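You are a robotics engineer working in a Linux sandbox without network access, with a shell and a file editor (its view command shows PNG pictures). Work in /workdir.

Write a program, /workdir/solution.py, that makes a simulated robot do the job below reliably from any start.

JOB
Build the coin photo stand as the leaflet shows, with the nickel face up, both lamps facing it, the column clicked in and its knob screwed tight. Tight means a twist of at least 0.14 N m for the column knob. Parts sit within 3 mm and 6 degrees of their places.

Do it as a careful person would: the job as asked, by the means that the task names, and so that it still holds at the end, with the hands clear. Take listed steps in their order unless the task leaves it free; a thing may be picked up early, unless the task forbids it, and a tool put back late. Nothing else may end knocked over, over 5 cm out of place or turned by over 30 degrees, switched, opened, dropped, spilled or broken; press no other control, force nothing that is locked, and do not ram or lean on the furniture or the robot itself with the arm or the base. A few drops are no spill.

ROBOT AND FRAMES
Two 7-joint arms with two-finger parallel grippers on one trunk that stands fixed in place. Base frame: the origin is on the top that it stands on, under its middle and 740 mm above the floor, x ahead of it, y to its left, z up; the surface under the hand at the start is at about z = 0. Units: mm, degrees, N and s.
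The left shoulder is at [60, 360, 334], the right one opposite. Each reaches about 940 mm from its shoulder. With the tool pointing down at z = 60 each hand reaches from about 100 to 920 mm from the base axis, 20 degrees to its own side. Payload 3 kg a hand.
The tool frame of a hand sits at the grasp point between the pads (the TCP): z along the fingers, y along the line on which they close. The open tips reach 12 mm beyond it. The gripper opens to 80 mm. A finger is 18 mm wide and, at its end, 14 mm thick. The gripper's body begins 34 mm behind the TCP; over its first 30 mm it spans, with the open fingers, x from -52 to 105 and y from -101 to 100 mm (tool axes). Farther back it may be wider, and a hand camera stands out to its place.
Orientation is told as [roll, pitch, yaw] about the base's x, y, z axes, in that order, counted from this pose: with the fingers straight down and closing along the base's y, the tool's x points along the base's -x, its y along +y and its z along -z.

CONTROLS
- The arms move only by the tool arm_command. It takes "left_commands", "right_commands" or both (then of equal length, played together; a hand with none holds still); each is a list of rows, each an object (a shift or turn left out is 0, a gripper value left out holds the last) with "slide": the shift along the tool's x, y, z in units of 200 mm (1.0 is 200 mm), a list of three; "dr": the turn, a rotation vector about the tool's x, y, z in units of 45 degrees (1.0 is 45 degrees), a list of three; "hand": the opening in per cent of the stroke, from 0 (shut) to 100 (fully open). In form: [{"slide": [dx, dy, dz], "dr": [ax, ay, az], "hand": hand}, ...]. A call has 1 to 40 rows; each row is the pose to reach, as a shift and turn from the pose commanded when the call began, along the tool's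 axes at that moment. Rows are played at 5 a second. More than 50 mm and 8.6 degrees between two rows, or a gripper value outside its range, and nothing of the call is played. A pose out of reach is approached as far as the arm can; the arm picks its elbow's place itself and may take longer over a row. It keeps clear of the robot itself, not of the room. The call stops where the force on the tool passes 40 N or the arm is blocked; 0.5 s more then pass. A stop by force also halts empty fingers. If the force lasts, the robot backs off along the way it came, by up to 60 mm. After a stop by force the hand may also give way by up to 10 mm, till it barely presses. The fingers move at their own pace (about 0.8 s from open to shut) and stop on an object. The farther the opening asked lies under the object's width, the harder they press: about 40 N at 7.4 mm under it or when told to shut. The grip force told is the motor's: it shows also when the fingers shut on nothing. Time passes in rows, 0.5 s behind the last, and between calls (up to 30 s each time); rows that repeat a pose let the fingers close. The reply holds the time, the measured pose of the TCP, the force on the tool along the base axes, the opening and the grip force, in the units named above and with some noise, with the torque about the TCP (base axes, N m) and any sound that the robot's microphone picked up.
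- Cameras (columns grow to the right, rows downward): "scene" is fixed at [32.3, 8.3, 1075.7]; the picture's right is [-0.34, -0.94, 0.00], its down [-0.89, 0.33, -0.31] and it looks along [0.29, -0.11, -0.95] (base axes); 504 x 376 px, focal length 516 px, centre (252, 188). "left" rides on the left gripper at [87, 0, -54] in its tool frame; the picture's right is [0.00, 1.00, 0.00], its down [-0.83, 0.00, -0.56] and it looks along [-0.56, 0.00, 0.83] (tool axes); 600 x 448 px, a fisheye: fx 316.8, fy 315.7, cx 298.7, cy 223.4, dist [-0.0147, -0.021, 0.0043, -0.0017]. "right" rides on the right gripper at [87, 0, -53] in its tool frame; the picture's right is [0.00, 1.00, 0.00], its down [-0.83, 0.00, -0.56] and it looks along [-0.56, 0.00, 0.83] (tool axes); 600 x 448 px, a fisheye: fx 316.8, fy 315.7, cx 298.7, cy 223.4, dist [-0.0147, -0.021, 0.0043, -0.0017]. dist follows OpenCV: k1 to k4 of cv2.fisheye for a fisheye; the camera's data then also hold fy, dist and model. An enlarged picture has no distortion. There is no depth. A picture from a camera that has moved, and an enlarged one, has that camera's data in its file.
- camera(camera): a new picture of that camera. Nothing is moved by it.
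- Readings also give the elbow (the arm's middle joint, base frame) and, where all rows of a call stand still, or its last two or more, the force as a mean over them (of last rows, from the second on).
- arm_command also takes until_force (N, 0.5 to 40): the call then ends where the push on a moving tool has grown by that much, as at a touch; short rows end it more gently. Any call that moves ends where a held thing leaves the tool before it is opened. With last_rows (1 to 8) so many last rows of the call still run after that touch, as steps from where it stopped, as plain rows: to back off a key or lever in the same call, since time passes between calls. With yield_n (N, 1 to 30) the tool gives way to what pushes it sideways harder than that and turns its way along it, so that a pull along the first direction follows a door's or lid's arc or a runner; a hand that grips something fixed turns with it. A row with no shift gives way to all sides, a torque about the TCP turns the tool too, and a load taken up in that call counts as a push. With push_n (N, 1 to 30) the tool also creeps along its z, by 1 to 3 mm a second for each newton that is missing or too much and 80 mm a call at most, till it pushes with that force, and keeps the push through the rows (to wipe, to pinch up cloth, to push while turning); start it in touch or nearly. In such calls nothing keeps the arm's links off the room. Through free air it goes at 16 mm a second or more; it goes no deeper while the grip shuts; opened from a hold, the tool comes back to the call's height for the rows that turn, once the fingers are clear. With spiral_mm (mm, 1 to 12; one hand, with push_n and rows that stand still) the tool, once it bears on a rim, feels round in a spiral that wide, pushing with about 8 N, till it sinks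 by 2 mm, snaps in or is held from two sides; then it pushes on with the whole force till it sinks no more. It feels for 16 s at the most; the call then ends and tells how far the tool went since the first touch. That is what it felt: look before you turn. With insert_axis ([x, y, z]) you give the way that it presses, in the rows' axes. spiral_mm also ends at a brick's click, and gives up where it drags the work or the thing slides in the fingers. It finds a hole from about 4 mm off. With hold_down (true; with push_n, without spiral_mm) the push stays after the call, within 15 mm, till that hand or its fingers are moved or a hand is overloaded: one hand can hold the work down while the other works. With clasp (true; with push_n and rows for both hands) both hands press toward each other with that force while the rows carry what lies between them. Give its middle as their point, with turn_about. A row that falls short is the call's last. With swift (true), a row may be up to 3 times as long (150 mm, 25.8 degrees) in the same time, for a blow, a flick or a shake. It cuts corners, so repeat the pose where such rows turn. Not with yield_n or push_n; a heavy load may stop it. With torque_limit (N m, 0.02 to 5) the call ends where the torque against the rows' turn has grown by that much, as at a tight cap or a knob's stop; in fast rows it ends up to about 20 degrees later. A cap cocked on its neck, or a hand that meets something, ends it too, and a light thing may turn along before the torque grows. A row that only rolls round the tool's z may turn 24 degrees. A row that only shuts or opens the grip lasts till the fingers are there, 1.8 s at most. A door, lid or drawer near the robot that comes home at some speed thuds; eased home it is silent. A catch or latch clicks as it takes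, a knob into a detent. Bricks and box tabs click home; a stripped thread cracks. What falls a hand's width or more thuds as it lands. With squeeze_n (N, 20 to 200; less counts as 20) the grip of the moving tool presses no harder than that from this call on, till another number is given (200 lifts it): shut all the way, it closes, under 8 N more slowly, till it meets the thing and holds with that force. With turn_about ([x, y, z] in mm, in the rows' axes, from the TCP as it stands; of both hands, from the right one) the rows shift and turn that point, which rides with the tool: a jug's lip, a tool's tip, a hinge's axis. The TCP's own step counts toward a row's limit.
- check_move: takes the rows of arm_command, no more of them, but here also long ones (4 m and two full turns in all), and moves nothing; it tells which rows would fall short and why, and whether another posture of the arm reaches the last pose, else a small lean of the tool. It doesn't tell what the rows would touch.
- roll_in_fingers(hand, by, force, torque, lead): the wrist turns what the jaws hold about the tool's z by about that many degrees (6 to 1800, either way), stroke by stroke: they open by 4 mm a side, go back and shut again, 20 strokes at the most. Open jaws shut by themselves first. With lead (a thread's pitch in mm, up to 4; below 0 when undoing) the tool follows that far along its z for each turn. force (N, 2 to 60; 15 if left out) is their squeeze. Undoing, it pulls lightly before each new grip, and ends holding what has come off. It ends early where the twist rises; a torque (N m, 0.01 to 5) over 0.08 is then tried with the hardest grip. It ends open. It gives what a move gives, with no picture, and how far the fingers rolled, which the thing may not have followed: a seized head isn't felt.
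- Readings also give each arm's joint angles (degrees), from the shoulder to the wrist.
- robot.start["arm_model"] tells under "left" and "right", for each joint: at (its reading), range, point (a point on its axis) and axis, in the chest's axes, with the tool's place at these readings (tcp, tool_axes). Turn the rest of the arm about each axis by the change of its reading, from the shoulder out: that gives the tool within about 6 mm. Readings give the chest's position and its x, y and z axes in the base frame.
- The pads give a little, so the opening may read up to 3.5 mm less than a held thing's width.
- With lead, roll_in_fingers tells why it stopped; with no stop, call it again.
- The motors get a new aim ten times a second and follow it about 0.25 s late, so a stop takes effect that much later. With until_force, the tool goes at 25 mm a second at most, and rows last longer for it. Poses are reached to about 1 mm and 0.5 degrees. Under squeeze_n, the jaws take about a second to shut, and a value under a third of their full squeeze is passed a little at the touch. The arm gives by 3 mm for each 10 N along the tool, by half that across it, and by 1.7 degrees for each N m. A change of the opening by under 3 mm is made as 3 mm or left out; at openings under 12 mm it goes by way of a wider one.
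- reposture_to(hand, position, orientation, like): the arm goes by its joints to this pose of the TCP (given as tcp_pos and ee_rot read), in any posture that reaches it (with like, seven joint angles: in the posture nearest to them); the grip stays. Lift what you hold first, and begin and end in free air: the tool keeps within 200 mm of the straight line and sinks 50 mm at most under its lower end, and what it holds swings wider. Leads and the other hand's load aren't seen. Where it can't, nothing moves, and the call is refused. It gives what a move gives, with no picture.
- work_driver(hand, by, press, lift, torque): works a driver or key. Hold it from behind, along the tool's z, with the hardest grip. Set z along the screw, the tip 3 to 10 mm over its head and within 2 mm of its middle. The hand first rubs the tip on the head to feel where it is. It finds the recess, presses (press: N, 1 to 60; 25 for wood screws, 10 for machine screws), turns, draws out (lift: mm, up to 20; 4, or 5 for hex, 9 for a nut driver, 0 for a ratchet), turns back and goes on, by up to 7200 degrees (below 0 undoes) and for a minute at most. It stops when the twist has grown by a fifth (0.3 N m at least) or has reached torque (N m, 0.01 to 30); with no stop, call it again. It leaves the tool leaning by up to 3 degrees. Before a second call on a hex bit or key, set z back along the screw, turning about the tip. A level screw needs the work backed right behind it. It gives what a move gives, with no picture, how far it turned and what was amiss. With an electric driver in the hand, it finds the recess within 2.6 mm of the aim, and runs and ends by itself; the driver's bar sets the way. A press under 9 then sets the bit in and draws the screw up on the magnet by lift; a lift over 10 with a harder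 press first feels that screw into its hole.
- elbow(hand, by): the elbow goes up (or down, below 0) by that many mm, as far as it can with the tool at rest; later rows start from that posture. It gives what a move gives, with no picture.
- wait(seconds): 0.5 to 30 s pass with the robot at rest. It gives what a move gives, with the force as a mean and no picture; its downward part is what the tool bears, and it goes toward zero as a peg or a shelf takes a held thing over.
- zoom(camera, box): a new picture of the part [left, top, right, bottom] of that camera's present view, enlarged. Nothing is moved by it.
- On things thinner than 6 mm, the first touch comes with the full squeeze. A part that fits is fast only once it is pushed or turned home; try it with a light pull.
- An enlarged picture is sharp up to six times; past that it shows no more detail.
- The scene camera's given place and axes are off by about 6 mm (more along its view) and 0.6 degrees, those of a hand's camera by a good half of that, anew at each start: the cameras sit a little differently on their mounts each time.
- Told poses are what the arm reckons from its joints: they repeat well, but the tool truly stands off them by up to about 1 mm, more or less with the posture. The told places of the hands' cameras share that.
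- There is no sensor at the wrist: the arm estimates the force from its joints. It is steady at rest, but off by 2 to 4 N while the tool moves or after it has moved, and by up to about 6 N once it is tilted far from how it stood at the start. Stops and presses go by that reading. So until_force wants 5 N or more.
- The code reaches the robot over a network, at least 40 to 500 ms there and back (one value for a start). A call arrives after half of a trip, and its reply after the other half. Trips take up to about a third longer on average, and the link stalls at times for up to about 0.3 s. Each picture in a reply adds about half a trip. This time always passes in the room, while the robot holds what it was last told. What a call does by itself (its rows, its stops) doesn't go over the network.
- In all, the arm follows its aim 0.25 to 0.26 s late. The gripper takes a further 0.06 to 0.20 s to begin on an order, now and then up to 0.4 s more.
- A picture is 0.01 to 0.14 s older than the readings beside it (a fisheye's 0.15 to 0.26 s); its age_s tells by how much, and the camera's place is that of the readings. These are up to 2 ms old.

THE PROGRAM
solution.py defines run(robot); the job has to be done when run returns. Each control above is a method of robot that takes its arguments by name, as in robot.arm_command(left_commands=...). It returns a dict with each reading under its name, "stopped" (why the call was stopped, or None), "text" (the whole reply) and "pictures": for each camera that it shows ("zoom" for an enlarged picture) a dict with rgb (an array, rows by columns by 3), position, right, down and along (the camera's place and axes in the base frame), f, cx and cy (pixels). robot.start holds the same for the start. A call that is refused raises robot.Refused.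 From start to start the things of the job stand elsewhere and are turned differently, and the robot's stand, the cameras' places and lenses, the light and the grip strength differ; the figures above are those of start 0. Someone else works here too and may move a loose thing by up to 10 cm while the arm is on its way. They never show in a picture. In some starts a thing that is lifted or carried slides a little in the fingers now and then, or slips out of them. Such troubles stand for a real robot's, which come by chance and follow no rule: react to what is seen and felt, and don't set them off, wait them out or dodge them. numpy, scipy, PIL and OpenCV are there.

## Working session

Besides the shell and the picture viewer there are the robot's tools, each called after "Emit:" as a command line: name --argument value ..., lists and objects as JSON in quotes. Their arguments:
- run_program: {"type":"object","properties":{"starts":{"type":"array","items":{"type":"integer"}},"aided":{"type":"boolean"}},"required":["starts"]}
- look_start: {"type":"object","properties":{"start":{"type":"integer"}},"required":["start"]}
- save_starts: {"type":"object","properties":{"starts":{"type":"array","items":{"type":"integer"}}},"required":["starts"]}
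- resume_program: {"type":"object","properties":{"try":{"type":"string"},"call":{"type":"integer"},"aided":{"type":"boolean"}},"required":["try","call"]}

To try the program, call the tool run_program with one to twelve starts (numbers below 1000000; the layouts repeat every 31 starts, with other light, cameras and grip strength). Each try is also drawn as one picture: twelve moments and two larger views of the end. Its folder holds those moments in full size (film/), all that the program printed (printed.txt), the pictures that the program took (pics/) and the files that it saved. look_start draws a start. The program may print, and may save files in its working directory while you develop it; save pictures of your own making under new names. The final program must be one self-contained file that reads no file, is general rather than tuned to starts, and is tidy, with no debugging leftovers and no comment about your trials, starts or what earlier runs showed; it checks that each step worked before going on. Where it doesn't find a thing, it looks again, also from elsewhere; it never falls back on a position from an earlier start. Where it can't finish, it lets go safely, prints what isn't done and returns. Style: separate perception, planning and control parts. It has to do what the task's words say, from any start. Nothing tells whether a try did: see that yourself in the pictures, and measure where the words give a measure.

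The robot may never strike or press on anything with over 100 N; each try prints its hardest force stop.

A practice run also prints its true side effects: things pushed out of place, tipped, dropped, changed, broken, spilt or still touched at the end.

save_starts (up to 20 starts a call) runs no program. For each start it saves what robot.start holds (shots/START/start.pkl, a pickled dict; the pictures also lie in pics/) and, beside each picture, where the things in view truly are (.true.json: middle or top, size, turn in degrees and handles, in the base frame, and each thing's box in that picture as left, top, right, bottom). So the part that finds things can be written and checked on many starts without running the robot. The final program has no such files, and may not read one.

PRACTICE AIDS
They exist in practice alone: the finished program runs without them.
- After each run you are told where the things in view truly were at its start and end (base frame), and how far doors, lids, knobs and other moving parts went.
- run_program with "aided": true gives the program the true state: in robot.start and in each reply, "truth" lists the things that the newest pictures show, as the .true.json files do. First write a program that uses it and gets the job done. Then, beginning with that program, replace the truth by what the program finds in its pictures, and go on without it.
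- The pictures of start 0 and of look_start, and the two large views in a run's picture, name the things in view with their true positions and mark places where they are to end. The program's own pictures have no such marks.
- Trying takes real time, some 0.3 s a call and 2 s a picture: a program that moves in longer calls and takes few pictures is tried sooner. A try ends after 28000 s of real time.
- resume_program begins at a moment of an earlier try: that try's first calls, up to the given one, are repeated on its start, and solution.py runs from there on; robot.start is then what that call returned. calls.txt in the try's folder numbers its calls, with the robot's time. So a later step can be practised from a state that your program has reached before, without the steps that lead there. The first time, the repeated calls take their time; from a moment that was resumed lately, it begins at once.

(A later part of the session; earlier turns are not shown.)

```bash
cd /workdir && cat src/g_plan.py | head -520
```

```text
# ======================================================================================
# Planning: free space, grasps and routes
# ======================================================================================

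NEAR = 25.0
EITHER = dict.fromkeys(SIDES, 0)        # the arms that may be used, each with its cost
APPROACH = 30.0
HANDS_APART = 170.0     # from where a hand comes to take a part from the other
# The room above the table that may be taken by anything, and by a loose part.
HIGH_LAYER, LOW_LAYER = (Body(Shape([Prism(400, 900, 0, height, 530)]), np.eye(4)) for height in (268, 160))


@lru_cache
def hand_points(opening):
    """Points on the hand in the tool frame, and the room that each should keep."""
    parts = ((fingers(opening), 6, 0.0), (PALM, 11, 1.5), (WRIST, 20, 8))
    points = [np.concatenate([np.concatenate([solid.surface(step), solid.rims()]) for solid in shape.solids])
              for shape, step, _ in parts]
    return np.concatenate(points), np.concatenate([np.full(len(some), room)
                                                   for some, (_, _, room) in zip(points, parts)])


def way_out(tool):
    """The direction, as near to upward as can be, in which open fingers leave a part."""
    return unit(Z - tool[2, 1] * tool[:3, 1])


def raised(tool, height):
    return shift(z=height) @ tool


class Hold(NamedTuple):
    """A way to hold a part, with the tool's pose in the part's frame."""
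    cost: float
    width: float
    tool: np.ndarray


class Grasp(NamedTuple):
    """An arm at the place where it takes a part or lets it go."""
    side: str
    tool: np.ndarray
    posture: np.ndarray
    opening: float
    cost: float


class Transfer(NamedTuple):
    """Taking a part up and bringing it to a goal, which is a seat or a place to set it down."""
    pick: Grasp | None
    place: Grasp
    hold: Hold
    goal: np.ndarray
    seat: np.ndarray | None
    cost: float


class Handover(NamedTuple):
    """Taking a part up and passing it to the other hand, which takes it from its top."""
    pick: Grasp
    hold: Hold
    give: Grasp
    take: Grasp
    new_hold: Hold


class Drag(NamedTuple):
    """Pulling a part along a way with the tips of the shut fingers on its top."""
    touch: Grasp
    way: np.ndarray


class World:
    """What stands where, and how much room that leaves."""

    def __init__(self):
        self.things = []
        self.postures = {side: PARKED for side in SIDES}
        self.wall = NEAREST_WALL
        self.unexplored = [HIGH_LAYER]
        self.clicked = False        # whether the column was last heard to click in
        self.failures = []          # the grasps that failed in the present step, each with its penalty

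    def the(self, kind):
        return next(thing for thing in self.things if thing.kind is kind)

    def count(self, kind):
        return sum(thing.kind is kind for thing in self.things)

    def parts(self):
        return [thing for thing in self.things if thing.kind.seats]

    def loose_parts(self):
        return [part for part in self.parts() if part.seat is None]

    def movable_parts(self):
        return [part for part in self.parts() if part.seat is None or part.kind not in FASTENED]

    def next_parts(self):
        """The loose parts that would do for the next step."""
        return [part for part in self.loose_parts() if part.kind in self.undone()[:1]]

    def undone(self):
        """The steps whose parts are not in their seats."""
        seated = [part.kind for part in self.parts() if part.seat is not None]
        return tuple(kind for index, kind in enumerate(STEPS) if STEPS[:index + 1].count(kind) > seated.count(kind))

    def free_seats(self, kind):
        return [seat for seat in kind.seats if not any(thing.seat is seat for thing in self.things)]

    def forget(self, thing):
        self.things = [other for other in self.things if other is not thing]

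    def add(self, thing):
        self.things.append(thing)
        if thing.kind is BASE:
            for part in self.things:
                if part.seat is not None:
                    part.pose = thing.pose @ part.seat

    def move_base(self, place):
        """Gives the base a new pose; the parts on it go along."""
        base = self.the(BASE)
        motion = place @ inverse(base.pose)
        for thing in self.things:
            if thing is base or thing.seat is not None:
                thing.pose = motion @ thing.pose

    def doubt(self, grasp):
        """The cost of a grasp for being like others that have failed."""
        return sum(penalty for failed, penalty in self.failures
                   if failed.side == grasp.side and apart(failed.tool, grasp.tool) < 12)

    def blockers(self, *ignore):
        return [thing.bulk for thing in self.things if thing not in ignore]

    def obstacles(self, side, *ignore, parked=True):
        other = opposite(side)
        arm = arm_body(other, tuple(PARKED if parked else self.postures[other]))
        return [*room_bodies(self.wall), *self.unexplored, arm, *self.blockers(*ignore)]

    def seat_pose(self, seat):
        return self.the(BASE).pose @ seat

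    def depth(self, part):
        """How far a loose part reaches down into one of its seats."""
        offsets = [part.pose[:3, 3] - self.seat_pose(seat)[:3, 3] for seat in part.kind.seats]
        return max([0] + [part.kind.entry - z for x, y, z in offsets if np.hypot(x, y) < 6])


@lru_cache
def room_bodies(wall):
    """The table, the walls, the shelf and the robot's fixed parts; the arm's links keep further off the side wall."""
    prisms = [Prism(2000, 2000, -200, 0), Prism(200, 2000, 0, 2000, 970), Prism(200, 2000, 715, 2000, 700),
              Prism(2000, 200, 0, 2000, 0, wall - 200),
              Prism(2000, 200, 200, 2000, 0, min(wall + 18, NEAREST_WALL) - 200), *ROBOT_FEET.shape.solids]
    return [Body(Shape([prism]), np.eye(4)) for prism in prisms]


@lru_cache
def arm_body(side, posture):
    tools, balls = forward(side, posture)
    centres, radii = [*balls[0], transform(tools[0], -60 * Z)], [*BALL_RADII, 115]
    return Body(Shape([Prism(radius, None, z - radius, z + radius, x, y)
                       for (x, y, z), radius in zip(centres, radii)]), np.eye(4))


def gaps(points, rooms, obstacles):
    """For each obstacle and each set of points, the least spare room, up to NEAR."""
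    spare = np.full((len(obstacles), len(points)), NEAR)
    reach = rooms.max() + NEAR
    low, high = points.min((0, 1)) - reach, points.max((0, 1)) + reach
    for row, body in zip(spare, obstacles):
        corners = transform(body.pose, body.shape.vertices)
        first, last = corners.min(0), corners.max(0)
        if np.all(first < high) and np.all(last > low):
            near = (points > first - reach) & (points < last + reach)
            sets, members = np.nonzero(near[..., 0] & near[..., 1] & near[..., 2])
            np.minimum.at(row, sets, body.distance(points[sets, members]) - rooms[members])
    return spare


def nearness(room):
    return 3 * np.maximum(0, 1 - room / 9) ** 2


def crowding(tools, opening, obstacles):
    """The cost of the hand's nearness to obstacles at these tool poses; infinite where it touches."""
    points, rooms = hand_points(round(opening))
    spare = gaps(np.array([transform(tool, points) for tool in tools]), rooms, obstacles).min(1)
    return np.inf if spare.min() < 0 else nearness(spare).sum()


def arm_room(side, postures, obstacles):
    """The least room round an arm's links in each posture."""
    return gaps(forward(side, postures)[1], BALL_RADII, obstacles).min(0)


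def best_posture(side, tool, ends, obstacles, start=None):
    """The best posture at a tool pose from which the arm also gets to the poses `ends`, and its cost."""
    found = postures_for(side, tool)
    costs = strain(found) + (0 if start is None else np.abs(found - start).max(1) / 90)
    order = np.argsort(costs)[:60:2]
    if len(order) == 0:
        return None, np.inf
    for index in order[arm_room(side, found[order], obstacles) > 18][:6]:
        others = [posture_near(side, end, found[index]) for end in ends]
        if all(other is not None and np.abs(other - found[index]).max() < 45
               and arm_room(side, other, obstacles) > 10 for other in others):
            return found[index], costs[index] + strain(np.array([found[index], *others])).max() / 2
    return None, np.inf


def points_down(tool):
    return tool[2, 2] < -0.2 and abs(tool[2, 1]) < 0.6


def tilt_cost(tools):
    return (angle_between(tools[..., :3, 2], -Z) / 35) ** 2


def grasps_at(tool, width, rise, obstacles):
    """For each arm that can, the grasp at a tool pose which it can enter and leave from above.

    `obstacles` names the arms that may be used, each with what it has to keep clear of.
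    """
    if not points_down(tool):
        return []
    sweep = [pose(step * way_out(tool)) @ tool for step in (0, 15, 35, 65)]
    cost, opening, sides = np.inf, width, list(obstacles)
    for spare, extra in ((13, 0), (7, 1.5)):
        if cost > 2 + extra:
            cost, opening = min((cost, opening),
                                (extra + crowding(sweep, width + spare, obstacles[sides[0]]), width + spare))
    if cost == np.inf:
        return []
    found = [(side, *best_posture(side, tool, [raised(tool, rise)], obstacles[side])) for side in sides]
    return [Grasp(side, tool, posture, opening, cost + tilt_cost(tool) + effort) for side, posture, effort in found
            if posture is not None]


def contact(kind, width, tool):
    """The points, one for each square mm, at which a finger's pad bears on a part."""
    pad = transform(tool, PAD + width / 2 * Y)
    touched = pad[kind.shape.distance(pad) < 0.7]
    slips_off = kind.round and not (np.any(touched[:, 0] > 3) and np.any(touched[:, 0] < -3))
    return touched[:0] if slips_off else touched


@lru_cache
def usual_holds(kind):
    """The holds that suit the fitting of a kind of part, the best first."""
    found = []
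    for grip in kind.grips:
        for tilt in grip.tilts:
            for back in (0, 5, 10, 14) if abs(tilt) >= 30 else (0,):
                tool = pose(grip.point) @ turn(Z, grip.heading) @ DOWN @ turn(Y, tilt) @ shift(z=-back)
                if len(contact(kind, grip.width, tool)) >= 36:
                    seen_end_on = angle_between(tool[:3, :3] @ CAMERA_MOUNT[:3, 3], Z) < 20
                    cost = grip.cost + min(abs(tilt), 30) / 6 + back / 5 + seen_end_on * grip.point[2] / 6
                    found.append(Hold(cost, grip.width, tool))
    return sorted(found, key=lambda hold: hold.cost)


@lru_cache
def all_holds(kind):
    """Holds all over a kind of part; they cost more the less they touch and the further off its middle."""
    across = [(turn(Z, heading), width) for heading, width in {(grip.heading, grip.width) for grip in kind.grips}]
    end_to_end = [(pose(kind.shape.centre) @ turn(X, 90), kind.shape.high[2])] * kind.reversible
    found = []
    for frame, width in across + end_to_end:
        corners = transform(inverse(frame), kind.shape.vertices)
        xs, _, zs = (spread(column.min(), column.max(), np.ptp(column) / 7) for column in corners.T)
        for x, z, tilt in itertools.product(xs, zs, range(0, 360, 15)):
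            tool = frame @ shift(x, 0, z) @ turn(Y, tilt) @ shift(z=-PAD[:, 2].max())
            touched = contact(kind, width, tool)
            if len(touched) >= 32:
                lever = length(cross(touched.mean(0) - kind.shape.centre, tool[:3, 1]))
                found.append(Hold(200 / len(touched) + lever / 12, width, tool))
    return found


def approaches(part, hold):
    """The tool poses, with their costs, that lead to a hold. Closing fingers right a leaning part a little."""
    rolls = (0,) if is_flat(part, 4) else (0, 10, -10)
    tools = [(place @ hold.tool @ about(8 * Z, turn(X, roll)), abs(roll) / 4)
             for roll in rolls for place in same_poses(part)]
    return [(tool, cost) for tool, cost in tools if points_down(tool)]


def holds_with_room(world, part):
    """Of all holds of a part, those for which the hand has room, the best first."""
    obstacles, found = world.obstacles("left"), []
    for hold in all_holds(part.kind):
        with suppress(ValueError):
            tools, costs = map(np.array, zip(*approaches(part, hold)))
            room = spare_room(tools, hold.width + 7, None, obstacles).min(0)
            found.append((hold.cost + (costs + tilt_cost(tools) + nearness(room))[room > 0].min(), hold))
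    return [hold for _, hold in sorted(found, key=lambda entry: entry[0])]


def picks(world, part, hold, sides):
    """For each arm that can, its best grasp of a part in a given hold; the best first."""
    obstacles = {side: world.obstacles(side) for side in sides}
    found = [grasp._replace(cost=grasp.cost + cost + sides[grasp.side] + world.doubt(grasp))
             for tool, cost in approaches(part, hold) for grasp in grasps_at(tool, hold.width, 90, obstacles)]
    found.sort(key=lambda grasp: grasp.cost)
    return [grasp for index, grasp in enumerate(found)
            if grasp.cost < np.inf and all(grasp.side != better.side for better in found[:index])]


def best_place(world, part, goals, hold, side, rise):
    """The best grasp for letting a part go at one of the goals, and that goal."""
    others = world.obstacles(side, part)
    found = [(grasp._replace(cost=grasp.cost + world.doubt(grasp)), goal) for goal in goals
             for grasp in grasps_at(goal @ hold.tool, hold.width, rise, {side: [*others, Body(part.shape, goal)]})]
    return min(found, key=lambda entry: entry[0].cost, default=(None, None))


def plan_fitting(world, part, sides, limit):
    """The best transfer of a part straight to a free seat, if one costs less than the limit."""
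    kind, best = part.kind, None
    for hold in usual_holds(kind):
        camera_below = hold.tool[2, 0] < -0.6
        if hold.cost >= limit or camera_below or kind is KNOB and hold.tool[2, 2] > -0.999:
            continue
        for pick in picks(world, part, hold, sides):
            for seat in world.free_seats(kind) if hold.cost + pick.cost < limit else ():
                goals = [world.seat_pose(seat) @ twin for twin in kind.twins]
                place, goal = best_place(world, part, goals, hold, pick.side, kind.entry + 45)
                if place and hold.cost + pick.cost + place.cost < limit:
                    limit = hold.cost + pick.cost + place.cost
                    best = Transfer(pick, place, hold, goal, seat, limit)
    return best


def free_spots(world, part):
    """Places on the table or on a board where a part may be set down, the best first."""
    grid = np.array([(x, y, 0.0) for x in range(170, 620, 20) for y in range(-520, 340, 20)])
    boards = [thing for thing in world.things if thing.kind in (STAGE_BOARD, CAMERA_BOARD)]
    for board in boards:
        inset = np.abs(transform(inverse(board.pose), grid)[:, :2]) - board.shape.high[:2]
        grid[inset.max(1) < -25, 2] = BOARD_TOP
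    others = [body for body in world.obstacles("left", part) if body.shape.high[2] > 0]
    low, high = (np.min([body.distance(grid + z * Z) for body in others], 0) for z in (4, 60))
    on_board = grid[:, 2] > 0
    holders = [Body(Shape(board.shape.solids[1:]), board.pose) for board in boards]
    low[on_board] = np.min([body.distance(grid[on_board] + 4 * Z)
                            for body in (*holders, *world.blockers(part, *boards))], 0)
    worth = (np.minimum(low, 70) + np.minimum(high, 110) - length(grid - world.the(BASE).centre) / 8
             - np.maximum(0, 280 - grid[:, 0]))
    spots = []
    for index in np.argsort(-worth):
        if low[index] > 42 and all(length(grid[index] - spot) > 55 for spot in spots):
            spots.append(grid[index])
    return spots


def level_rests(part, hold, rest):
    """The poses of a way of resting at which the fingers of a hold close level and point downward."""
    slants = {tuple(np.round((twin @ hold.tool)[2, :3], 1)): twin for twin in same_poses(part.at(rest))}
    return [twin for slant, twin in slants.items() if abs(slant[1]) < 0.15 and slant[2] < 0]


def place_at_spot(world, part, hold, side, rests, spot):
    """The best grasp for letting a part go at a spot, in any heading, and the part's pose there."""
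    goals = [resting(part.kind, turn(Z, heading) @ rest, spot, spot[2])
             for heading in range(0, 360, 30) for rest in rests]
    return best_place(world, part, goals, hold, side, 60)


def plan_putting_away(world, part, side, hold):
    """A transfer that sets down a part which is in the hand already; upright if that can be.

    Where the fingers reach under the part, it is let go from a little higher.
    """
    rests, spots = part.kind.rests + part.kind.rare_rests, free_spots(world, part)
    for height, rest, spot in itertools.product((0, 7, 14), rests, spots):
        place, goal = place_at_spot(world, part, hold, side, level_rests(part, hold, rest), spot + height * Z)
        if place and place.cost < np.inf:
            return Transfer(None, place, hold, goal, None, place.cost)
    return None


@contextmanager
def supposed(part, place):
    """Gives a part another pose for the time of a trial."""
    now, part.pose = part.pose, place
    try:
        yield
    finally:
        part.pose = now


def plan_setting_down(world, part, sides, holds, rest, is_useful, first_will_do=False):
    """The best transfer that sets a part down in a given way of resting, at a useful place."""
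    best, limit, spots = None, np.inf, free_spots(world, part)[:14]
    for hold in holds:
        rests = level_rests(part, hold, rest)
        for pick in picks(world, part, hold, sides) if rests and hold.cost + 4 < limit else ():
            for rank, spot in enumerate(spots):
                so_far = hold.cost + pick.cost + rank / 3
                if so_far + 2 >= limit:
                    break
                place, goal = place_at_spot(world, part, hold, pick.side, rests, spot)
                if place and so_far + place.cost < limit:
                    with supposed(part, settled(part.at(goal))):
                        if is_useful():
                            limit = so_far + place.cost
                            best = Transfer(pick, place, hold, goal, None, limit)
                    if best and first_will_do:
                        return best
    return best


def second_hold(part, first):
    """A hold from the top that leaves room for a hand which has the part already, or None."""
    hand = [Body(shape, first.tool) for shape in (fingers(first.width), fingers(first.width + 13), PALM, WRIST)]
    found = [hold._replace(tool=twin @ hold.tool) for hold in usual_holds(part.kind) for twin in part.kind.twins
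             if hold.tool[2, 2] < -0.7 and hold.tool[2, 0] > -0.3]
    costs = [hold.cost + crowding([hold.tool @ shift(z=-back) for back in (0, 20, 50)], hold.width + 13, hand)
             for hold in found]
    return found[np.argmin(costs)] if min(costs) < 12 else None


def plan_meeting(world, part, side, holds):
    """The best grasps at which two hands can meet over the table in their holds of a part, or None."""
    across = align(holds[0].tool[:3, 2] - holds[1].tool[:3, 2], -SIDES[side] * Y)
    best, limit = None, np.inf
    for height, spin in itertools.product((260, 340, 420), range(10, 360, 30)):
        grasps = []
        for name, hold in zip((side, opposite(side)), holds):
            tool, obstacles = shift(430, 0, height) @ turn(Y, spin) @ across @ hold.tool, world.obstacles(name, part)
            away = tool @ shift(z=-HANDS_APART)
            posture, effort = best_posture(name, tool, [away], obstacles)
            cost = height / 100 + effort + 5 * crowding([tool, away], 80, obstacles)
            grasps.append(Grasp(name, tool, posture, hold.width + 13, cost))
        if grasps[0].cost + grasps[1].cost < limit:
            best, limit = grasps, grasps[0].cost + grasps[1].cost
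    return best


def plan_handover(world, part, sides):
    """A way to right a part with both hands, or None."""
    for hold in sorted(holds_with_room(world, part), key=lambda hold: hold.cost - 8 * hold.tool[2, 2]):
        new_hold = hold.tool[2, 2] > 0.4 and second_hold(part, hold)
        for pick in picks(world, part, hold, sides) if new_hold else ():
            meeting = plan_meeting(world, part, pick.side, (hold, new_hold))
            if meeting:
                return Handover(pick, hold, *meeting, new_hold)
    return None


def uprightness(part):
    return abs(part.pose[2, 2]) if part.kind.reversible else part.pose[2, 2]


def is_overturned(part):
    """Whether one hand can't right a part: it is upside down, or a low one that stands on its rim."""
    return uprightness(part) < (0.6 if part.kind.mark else -0.3)


def plan_usual(world, part, sides):
    """A part goes straight to its seat if a good grasp allows it; else it is first stood up or turned."""
    def fitting(arms=EITHER, limit=20):
        return plan_fitting(world, part, arms, limit)

    def standing(arms=EITHER):
        return plan_setting_down(world, part, arms, holds, UPRIGHT, fitting)

    kind, holds = part.kind, usual_holds(part.kind)
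    lying = min((kind.rests + kind.rare_rests)[1:], key=lambda rest: abs(rest[2, 2]) - rest[2, :2] @ part.pose[2, :2])
    if is_overturned(part):
        return plan_handover(world, part, sides)
    return (fitting(sides) or standing(sides)
            or uprightness(part) < 0.6 and plan_setting_down(world, part, sides, holds, lying, standing, True)
            or fitting(sides, np.inf))


def plan_moving(world, part, sides):
    """A transfer that takes a part, in any hold, from a tight place to a free one."""
    def is_useful():
        return plan_usual(world, part, EITHER)

    holds = holds_with_room(world, part)[:60]
    return (plan_setting_down(world, part, sides, holds, settled(part), is_useful, True)
            or plan_setting_down(world, part, sides, holds, part.pose, is_useful, True))


def touches(world, part, sides):
    """The places of an arm at which its shut fingers rest on a part's top with their edge, the best first."""
    top = np.append(part.centre[:2], transform(part.pose, part.shape.vertices)[:, 2].max())
    obstacles, found = {side: world.obstacles(side, part) for side in sides}, []
    for heading, tilt, off_centre in itertools.product(range(0, 360, 15), (45, 52, 57, 62), (0, 7)):
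        tool = pose(top) @ turn(Z, heading) @ shift(off_centre) @ turn(Y, tilt) @ DOWN @ shift(9, 0, -12)
        found += [grasp._replace(cost=grasp.cost + off_centre / 2 + world.doubt(grasp))
                  for grasp in grasps_at(tool, 0, APPROACH, obstacles)]
    return sorted((grasp for grasp in found if grasp.cost < np.inf), key=lambda grasp: grasp.cost)


def plan_drag(world, part, sides):
    """The shortest way to pull a part to where it can be grasped, or None."""
    options, skin, others = touches(world, part, sides)[:6], part.shape.skin[0], world.obstacles("left", part)
    for distance, heading in itertools.product((20, 30, 45, 65, 90), range(0, 360, 30) if options else ()):
        way = distance * turn(Z, heading)[:3, 0]
        steps = [pose(share * way) for share in np.linspace(0, 1, 7)]
        room = gaps(np.array([transform(step @ part.pose, skin) for step in steps]), np.zeros(len(skin)), others)
        for touch in options if np.all(room.min(1) > np.minimum(room[:, 0] - 1, 3)) else ():
            tools = [step @ touch.tool for step in steps]
            if (crowding(tools, 0, world.obstacles(touch.side, part)) < np.inf
                    and posture_near(touch.side, tools[-1], touch.posture) is not None):
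                with supposed(part, steps[-1] @ part.pose):
                    if plan_usual(world, part, EITHER):
                        return Drag(touch._replace(opening=0), way)
                break
    return None
```

```bash
cd /workdir && sed -n 520,680p src/g_plan.py && cat src/h_control.py
```

```text
def plan_transfer(world, part, sides):
    return plan_usual(world, part, sides) or plan_moving(world, part, sides) or plan_drag(world, part, sides)


def in_the_way(world, part):
    """A loose part that has to be moved before another can be grasped, or None."""
    for other in sorted(world.loose_parts(), key=lambda other: other.distance(part.centre)):
        if other is not part and other.distance(part.centre) < 130:
            world.forget(other)
            helps = plan_transfer(world, part, EITHER)
            world.add(other)
            if helps:
                return other
    return None


def plan_look(world, side, start, thing, earlier=()):
    """Tool poses and postures from which a hand's camera sees a thing well, the best first."""
    obstacles, blockers = world.obstacles(side), world.blockers(thing)
    points = thing.shape.lines[1][thin_out(len(thing.shape.lines[1]), 80)]
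    points = transform(thing.pose, points[points[:, 2] > 2])
    options = []
    for heading, slant, distance in itertools.product(range(0, 360, 30), (12, 36), (140, 200, 290)):
        tool = turn(Z, heading) @ DOWN @ turn(Y, 24 - slant)
        sight = tool[:3, :3] @ turn(Y, -24)[:3, 2]
        eye = thing.centre - (distance + thing.shape.radius) * sight
        tool[:3, 3] = eye - tool[:3, :3] @ CAMERA_MOUNT[:3, 3]
        hidden = np.any([body.hides(points, eye) for body in blockers], 0).mean()
        alike = sum(max(0, 1 - angle_between(sight, view.pose[:3, 2]) / 50) for view in earlier)
        edge_on = 1 - abs(sight @ thing.pose[:3, 1]) if thing.kind is LAMP else 0
        options.append((8 * hidden + 5 * alike + 5 * edge_on + distance / 70 - slant / 30, tool))
    found = []
    for cost, tool in sorted(options, key=lambda option: option[0]):
        if len(found) < 6 and spare_room(tool[None], 80, None, obstacles).min() > 16:
            posture, effort = best_posture(side, tool, [], obstacles, start)
            found += [] if posture is None else [(cost + effort, tool, posture)]
    return [option[1:] for option in sorted(found, key=lambda option: option[0])]


def spare_room(tools, opening, load, obstacles):
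    """For each obstacle and tool pose, the room round the hand and its load, a body in the tool frame."""
    points, rooms = hand_points(round(opening))
    if load is not None:
        carried = np.concatenate([solid.rims() for solid in load.shape.solids] + [load.shape.skin[0][::3]])
        points = np.concatenate([points, transform(load.pose, carried)])
        rooms = np.concatenate([rooms, np.zeros(len(carried))])
    placed = points @ tools[:, :3, :3].transpose(0, 2, 1) + tools[:, None, :3, 3]
    return gaps(placed, rooms, obstacles)


class Router:
    """Finds a way for an arm from one posture to another, as straight moves of its joints."""

    def __init__(self, side, start, goal, opening, load, obstacles, refused=()):
        self.side, self.ends, self.refused = side, np.array([start, goal]), refused
        self.opening, self.load, self.obstacles = opening, load, obstacles
        room = self.room(self.ends)
        self.room_at_ends = np.minimum(room, np.where(room < 0, NEAR, room).min(0))

    def room(self, postures):
        """For each obstacle and posture, the room round the hand and the arm."""
        tools, balls = forward(self.side, postures)
        return np.minimum(spare_room(tools, self.opening, self.load, self.obstacles),
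                          gaps(balls, BALL_RADII, self.obstacles) + 8)

    def is_free(self, route):
        """Whether a route keeps its distance; near an end that is tight it may keep less."""
        for first, last in zip(route, route[1:]):
            steps = np.linspace(first, last, int(np.abs(last - first).max() / 2.5) + 2)
            from_ends = np.abs(steps[:, None] - self.ends).max(2)
            needed = np.minimum(20, (self.room_at_ends[:, None] + 0.4 * from_ends).min(2) - 2)
            if (any(np.abs(steps - posture).max(1).min() < 5 for posture in self.refused)
                    or any(np.any(self.room(steps[some]) < needed[:, some]) for some in (np.s_[::5], np.s_[:]))):
                return False
        return True

    def may_halt(self, posture):
        """Whether a posture is plain, and has room even if the robot puts the elbow a little elsewhere."""
        tool = forward(self.side, posture)[0][0]
        if tool[2, 2] > -0.3 or tool[2, 3] > 650 or posture[1] < -55:
            return False
        alike = np.vstack([posture, postures_for(self.side, tool)])
        return arm_room(self.side, alike[np.abs(alike - posture).max(1) < 25], self.obstacles).min() > -10

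    def exits(self, posture):
        """The free ways from a posture upward and, near the arm's own foot, outward; the shortest first."""
        tool = forward(self.side, posture)[0][0]
        outward = (tool[:3, 3] - shoulder(self.side)) * (1, 1, 0)
        ways = [Z, Z + 1.2 * unit(outward)][:1 + (length(outward) < 280)]
        higher = (posture_near(self.side, pose(height * way) @ tool, posture)
                  for height in (60, 130, 210) for way in ways)
        return [[posture], *([posture, end] for end in higher if end is not None and self.is_free([posture, end]))]

    def plan(self):
        if self.room_at_ends[:, 1].min() < -3:
            return None
        if self.is_free(self.ends):
            return list(self.ends)
        ups, downs = (self.exits(end) for end in self.ends)
        middle = self.ends.mean(0)
        halts = [np.r_[posture[:6], middle[6]] for posture in (np.r_[middle[0], READY[1:]], READY, TUCKED)]
        for between in ([], *([halt] for halt in halts)):
            for up, down in sorted(itertools.product(range(len(ups)), range(len(downs))), key=sum):
                if self.is_free([ups[up][-1], *between, downs[down][-1]]):
                    return ups[up] + between + downs[down][::-1]
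        route = self.grow(ups, downs)
        return route and self.shorten(route)

    def grow(self, ups, downs):
        """Grows branches from both ends in random directions till two of them can be joined."""
        chance, middle = np.random.default_rng(0), self.ends.mean(0)
        for attempt in range(400):
            mine, theirs = (ups, downs) if attempt % 2 else (downs, ups)
            aim = np.clip(middle + chance.normal(0, 15 + attempt / 8, 7), JOINT_LOW + 10, JOINT_HIGH - 10)
            branch = min(mine, key=lambda branch: length(branch[-1] - aim))
            aim = branch[-1] + (aim - branch[-1]) * min(1, 50 / length(aim - branch[-1]))
            if self.may_halt(aim) and self.is_free([branch[-1], aim]):
                mine.append([*branch, aim])
                other = min(theirs, key=lambda branch: length(branch[-1] - aim))
                if self.is_free([aim, other[-1]]):
                    return mine[-1] + other[::-1] if mine is ups else other + mine[-1][::-1]
        return None

    def shorten(self, route):
        short = route[:1]
        while len(route) > 1:
            skip = next(index for index in range(len(route) - 1, 0, -1)
                        if index == 1 or self.is_free([route[0], route[index]]))
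            route = route[skip:]
            short.append(route[0])
        return short


def waypoints(side, route):
    """A route's postures and enough between them to keep each move short."""
    for first, last in zip(route, route[1:]):
        ends = forward(side, np.array([first, last]))[0][:, :3, 3]
        turns = np.abs(last - first)
        count = int(max(turns[:6].max() / 50, turns[6] / 100, length(ends[1] - ends[0]) / 300))
        yield from np.linspace(first, last, count + 2)[1:]


def tool_path(side, first, last):
    """The tool's poses, each a short step apart, on the straight move of the joints between two postures."""
    tools = forward(side, np.linspace(first, last, 200))[0]
    path = [tools[0]]
    for tool in tools:
        twist = pose_to_twist(inverse(path[-1]) @ tool)
        if length(twist[:3]) > 20 or length(twist[3:]) > 5:
            path.append(tool)
    return [*path[1:], tools[-1]]


# ======================================================================================
# Control: one arm
# ======================================================================================

STROKE = 80.0
FAST, SLOW, CREEP, FEEL = 30.0, 5.0, 1.5, 0.5       # mm for each row of a move
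GIVE = 0.35                                         # mm by which an arm yields to each newton


class Setback(Exception):
    """A step did not go as planned."""


class NoWay(Setback):
    """An arm can't get to a place."""


class Stuck(Setback):
    """A part holds in its seat against a light pull."""


class Misplaced(Setback):
    """A thing is not where it was."""

    def __init__(self, thing):
        super().__init__(f"the {thing.kind.name} is not where it was")
        self.thing = thing


class Arm:
    """An arm with its gripper and its camera."""

    def __init__(self, robot, side, world):
        self.robot, self.side, self.world = robot, side, world
        self.mount_error = np.eye(4)
        self.held = self.hold = self.width = None       # the part in the fingers, its pose there, its width
        self.commanded = np.eye(4)
        self.slack = 0.0        # how far a push has left the robot's own aim under the commanded pose
        self.read(robot.start)

    @property
    def load(self):
        """The held part as a body in the tool frame, or None."""
        return self.held and Body(self.held.shape, self.hold)

    @property
    def downward(self):
        """The way down, in the tool's axes."""
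        return list(-self.tool[2, :3])

    def read(self, reply):
        """Takes in a reply's readings and notices a part that has left the fingers."""
        def value(name):
            return np.array(reply[f"{self.side}_{name}"], float)

        rotation = Rotation.from_euler("xyz", value("ee_rot"), degrees=True).as_matrix()
        self.tool = pose(value("tcp_pos"), rotation) @ DOWN
        self.opening, self.force = float(value("gripper_width")), value("force")
        self.stopped, self.text = reply["stopped"], reply["text"]
        self.world.postures[self.side] = self.posture = value("joint angles")
        sounds = " ".join(line for line in self.text.splitlines() if line.startswith("heard"))
        if "snap" in sounds or "pop" in sounds:
            self.world.clicked = sounds.rfind("snap") > sounds.rfind("pop")
        if apart(self.commanded, self.tool) > 2:
            self.commanded = self.tool
        if self.held:
            part, self.held.pose = self.held, self.tool @ self.hold
            if self.opening < self.width - 6:
                self.held = None
                raise Misplaced(part)

    def command(self, rows, **options):
        self.read(self.robot.arm_command(**{f"{self.side}_commands": rows}, **options))

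    def rest(self, seconds):
        self.read(self.robot.wait(seconds=seconds))

    def rows_for(self, tools):
        steps = [pose_to_twist(inverse(raised(self.commanded, -self.slack)) @ tool) for tool in tools]
        return [{"slide": list(step[:3] / 200), "dr": list(step[3:] / 45)} for step in steps]

    def follow(self, tools, **options):
        """Moves the tool through poses that lie close together; returns whether nothing stopped it."""
        rows = self.rows_for(tools)
        self.commanded, self.slack = tools[-1], 0
        self.command(rows, **options)
        return not self.stopped

    def move(self, goal, pace=FAST, **options):
        """Moves the tool along a straight line; returns whether nothing stopped it."""
        start = self.commanded
        twist = pose_to_twist(inverse(start) @ goal)
        count = int(max(length(twist[:3]) / pace, length(twist[3:]) / min(pace, 6))) + 1
        line = [start @ twist_to_pose(twist * (index + 1) / count) for index in range(count)]
        if all(self.follow(line[first:first + 40], **options) for first in range(0, count, 40)):
            return True
        done = (inverse(start) @ self.tool)[:3, 3] @ twist[:3] / (twist[:3] @ twist[:3] + 1e-9)
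        self.commanded = start @ twist_to_pose(twist * np.clip(done, 0, 1))
        self.rest(0.5)
        return False

    def go(self, goal, pace=FAST):
        """A straight move that is to meet nothing."""
        for _ in range(3):
            if not self.move(goal, pace):
                raise Setback("the hand met something")
            if apart(self.tool, goal) < 3:
                return
        raise NoWay("the arm falls short")

    def feel(self, goal):
        """A straight move with next to no force; returns False if it is stopped twice at one place."""
        stop = None
        while not self.move(goal, FEEL, until_force=5):
            if stop is not None and apart(self.tool, stop) < 0.7:
                return False
            stop = self.tool
        return True

    def travel(self, tool, like):
        """Goes round the obstacles to a tool pose, in the posture that is nearest to a given one."""
        goal, refused = posture_near(self.side, tool, like), []
        obstacles = self.world.obstacles(self.side, self.held, parked=False)
        for _ in range(0 if goal is None else 8):
            route = Router(self.side, self.posture, goal, self.opening, self.load, obstacles, refused).plan()
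            if route is None:
                break
            try:
                for posture in waypoints(self.side, route):
                    self.take_posture(posture)
                return
            except self.robot.Refused:
                if not self.steer(posture, obstacles):
                    refused.append(posture)
                elif apart(self.tool, tool) < 4:
                    return
        raise NoWay("the arm finds no way there")

    def steer(self, posture, obstacles):
        """Leads only the tool along the way to a posture; returns whether it got there."""
        tools = tool_path(self.side, self.posture, posture)
        verdict = self.robot.check_move(**{f"{self.side}_commands": self.rows_for(tools[::-2][::-1])})
        if "fall short" in verdict["text"]:
            return False
        room = min(15, arm_room(self.side, self.posture, obstacles)[0] - 5)
        for some in (tools[first:first + 4] for first in range(0, len(tools), 4)):
            if not self.follow(some):
                raise NoWay("the arm met something")
            if apart(self.tool, some[-1]) > 4 or arm_room(self.side, self.posture, obstacles)[0] < room:
                return False
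        return True

    def take_posture(self, posture):
        tool = forward(self.side, posture)[0][0]
        angles = Rotation.from_matrix((tool @ DOWN)[:3, :3]).as_euler("xyz", degrees=True)
        reply = self.robot.reposture_to(hand=self.side, position=list(tool[:3, 3]), orientation=list(angles),
                                        like=list(posture))
        self.commanded, self.slack = tool, 0
        self.read(reply)
        if self.stopped:
            self.rest(1)
            raise NoWay("the arm met something")

    def park(self):
        if np.abs(self.posture - PARKED).max() > 8:
            self.travel(forward(self.side, PARKED)[0][0], PARKED)

    def rise(self, height):
        """Lifts the hand to a height, if it is lower and can get there."""
        if self.tool[2, 3] < height - 5:
            with suppress(NoWay):
                self.travel(raised(self.tool, height - self.tool[2, 3]), self.posture)

    def open(self, opening):
        self.held = None
        self.command([{"hand": 100 * min(opening / STROKE, 1)}])

    def take(self, part, width, place):
        """Shuts the fingers on a part, which that brings to a given pose."""
        self.command([{"hand": 0}] * 4, squeeze_n=part.kind.squeeze)
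        if not -4.5 < self.opening - width < 2.5:
            raise Setback(f"the fingers did not close on the {part.kind.name}")
        self.held, self.hold, self.width, part.pose = part, inverse(self.tool) @ place, self.opening, place

    def press(self, force, rows, **options):
        """Pushes straight down."""
        self.command([{}] * min(rows, 40), push_n=force, insert_axis=self.downward, **options)
        self.commanded, self.slack = self.tool, GIVE * max(0, self.force[2])

    def screw(self, torque, lead):
        """Screws down what lies between the fingers by some turns; returns whether it took the torque."""
        self.held, self.slack = None, 0
        self.read(self.robot.roll_in_fingers(hand=self.side, by=1800, force=20, torque=torque, lead=lead))
        self.commanded = self.tool
        return "torque asked for" in self.text

    def look(self, *details):
        """A wide view, and an enlarged one of each detail, which is a point and a radius."""
        self.rest(0.5)
        hand = [Body(fingers(self.opening), self.tool), Body(PALM, self.tool)]
        wide = View(self.robot.camera(camera=self.side)["pictures"][self.side], self.mount_error, hand)
        views = [wide]
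        for point, radius in details:
            middle = wide.project(point)
            half = max(30, radius * wide.focal[0] / length(point - wide.pose[:3, 3]))
            corners = np.clip([middle - half, middle + half], 0, wide.size)
            if np.all(corners[1] - corners[0] > 30):
                reply = self.robot.zoom(camera=self.side, box=[int(value) for value in corners.flat])
                views.append(View(reply["pictures"]["zoom"], self.mount_error, hand))
        return views
```

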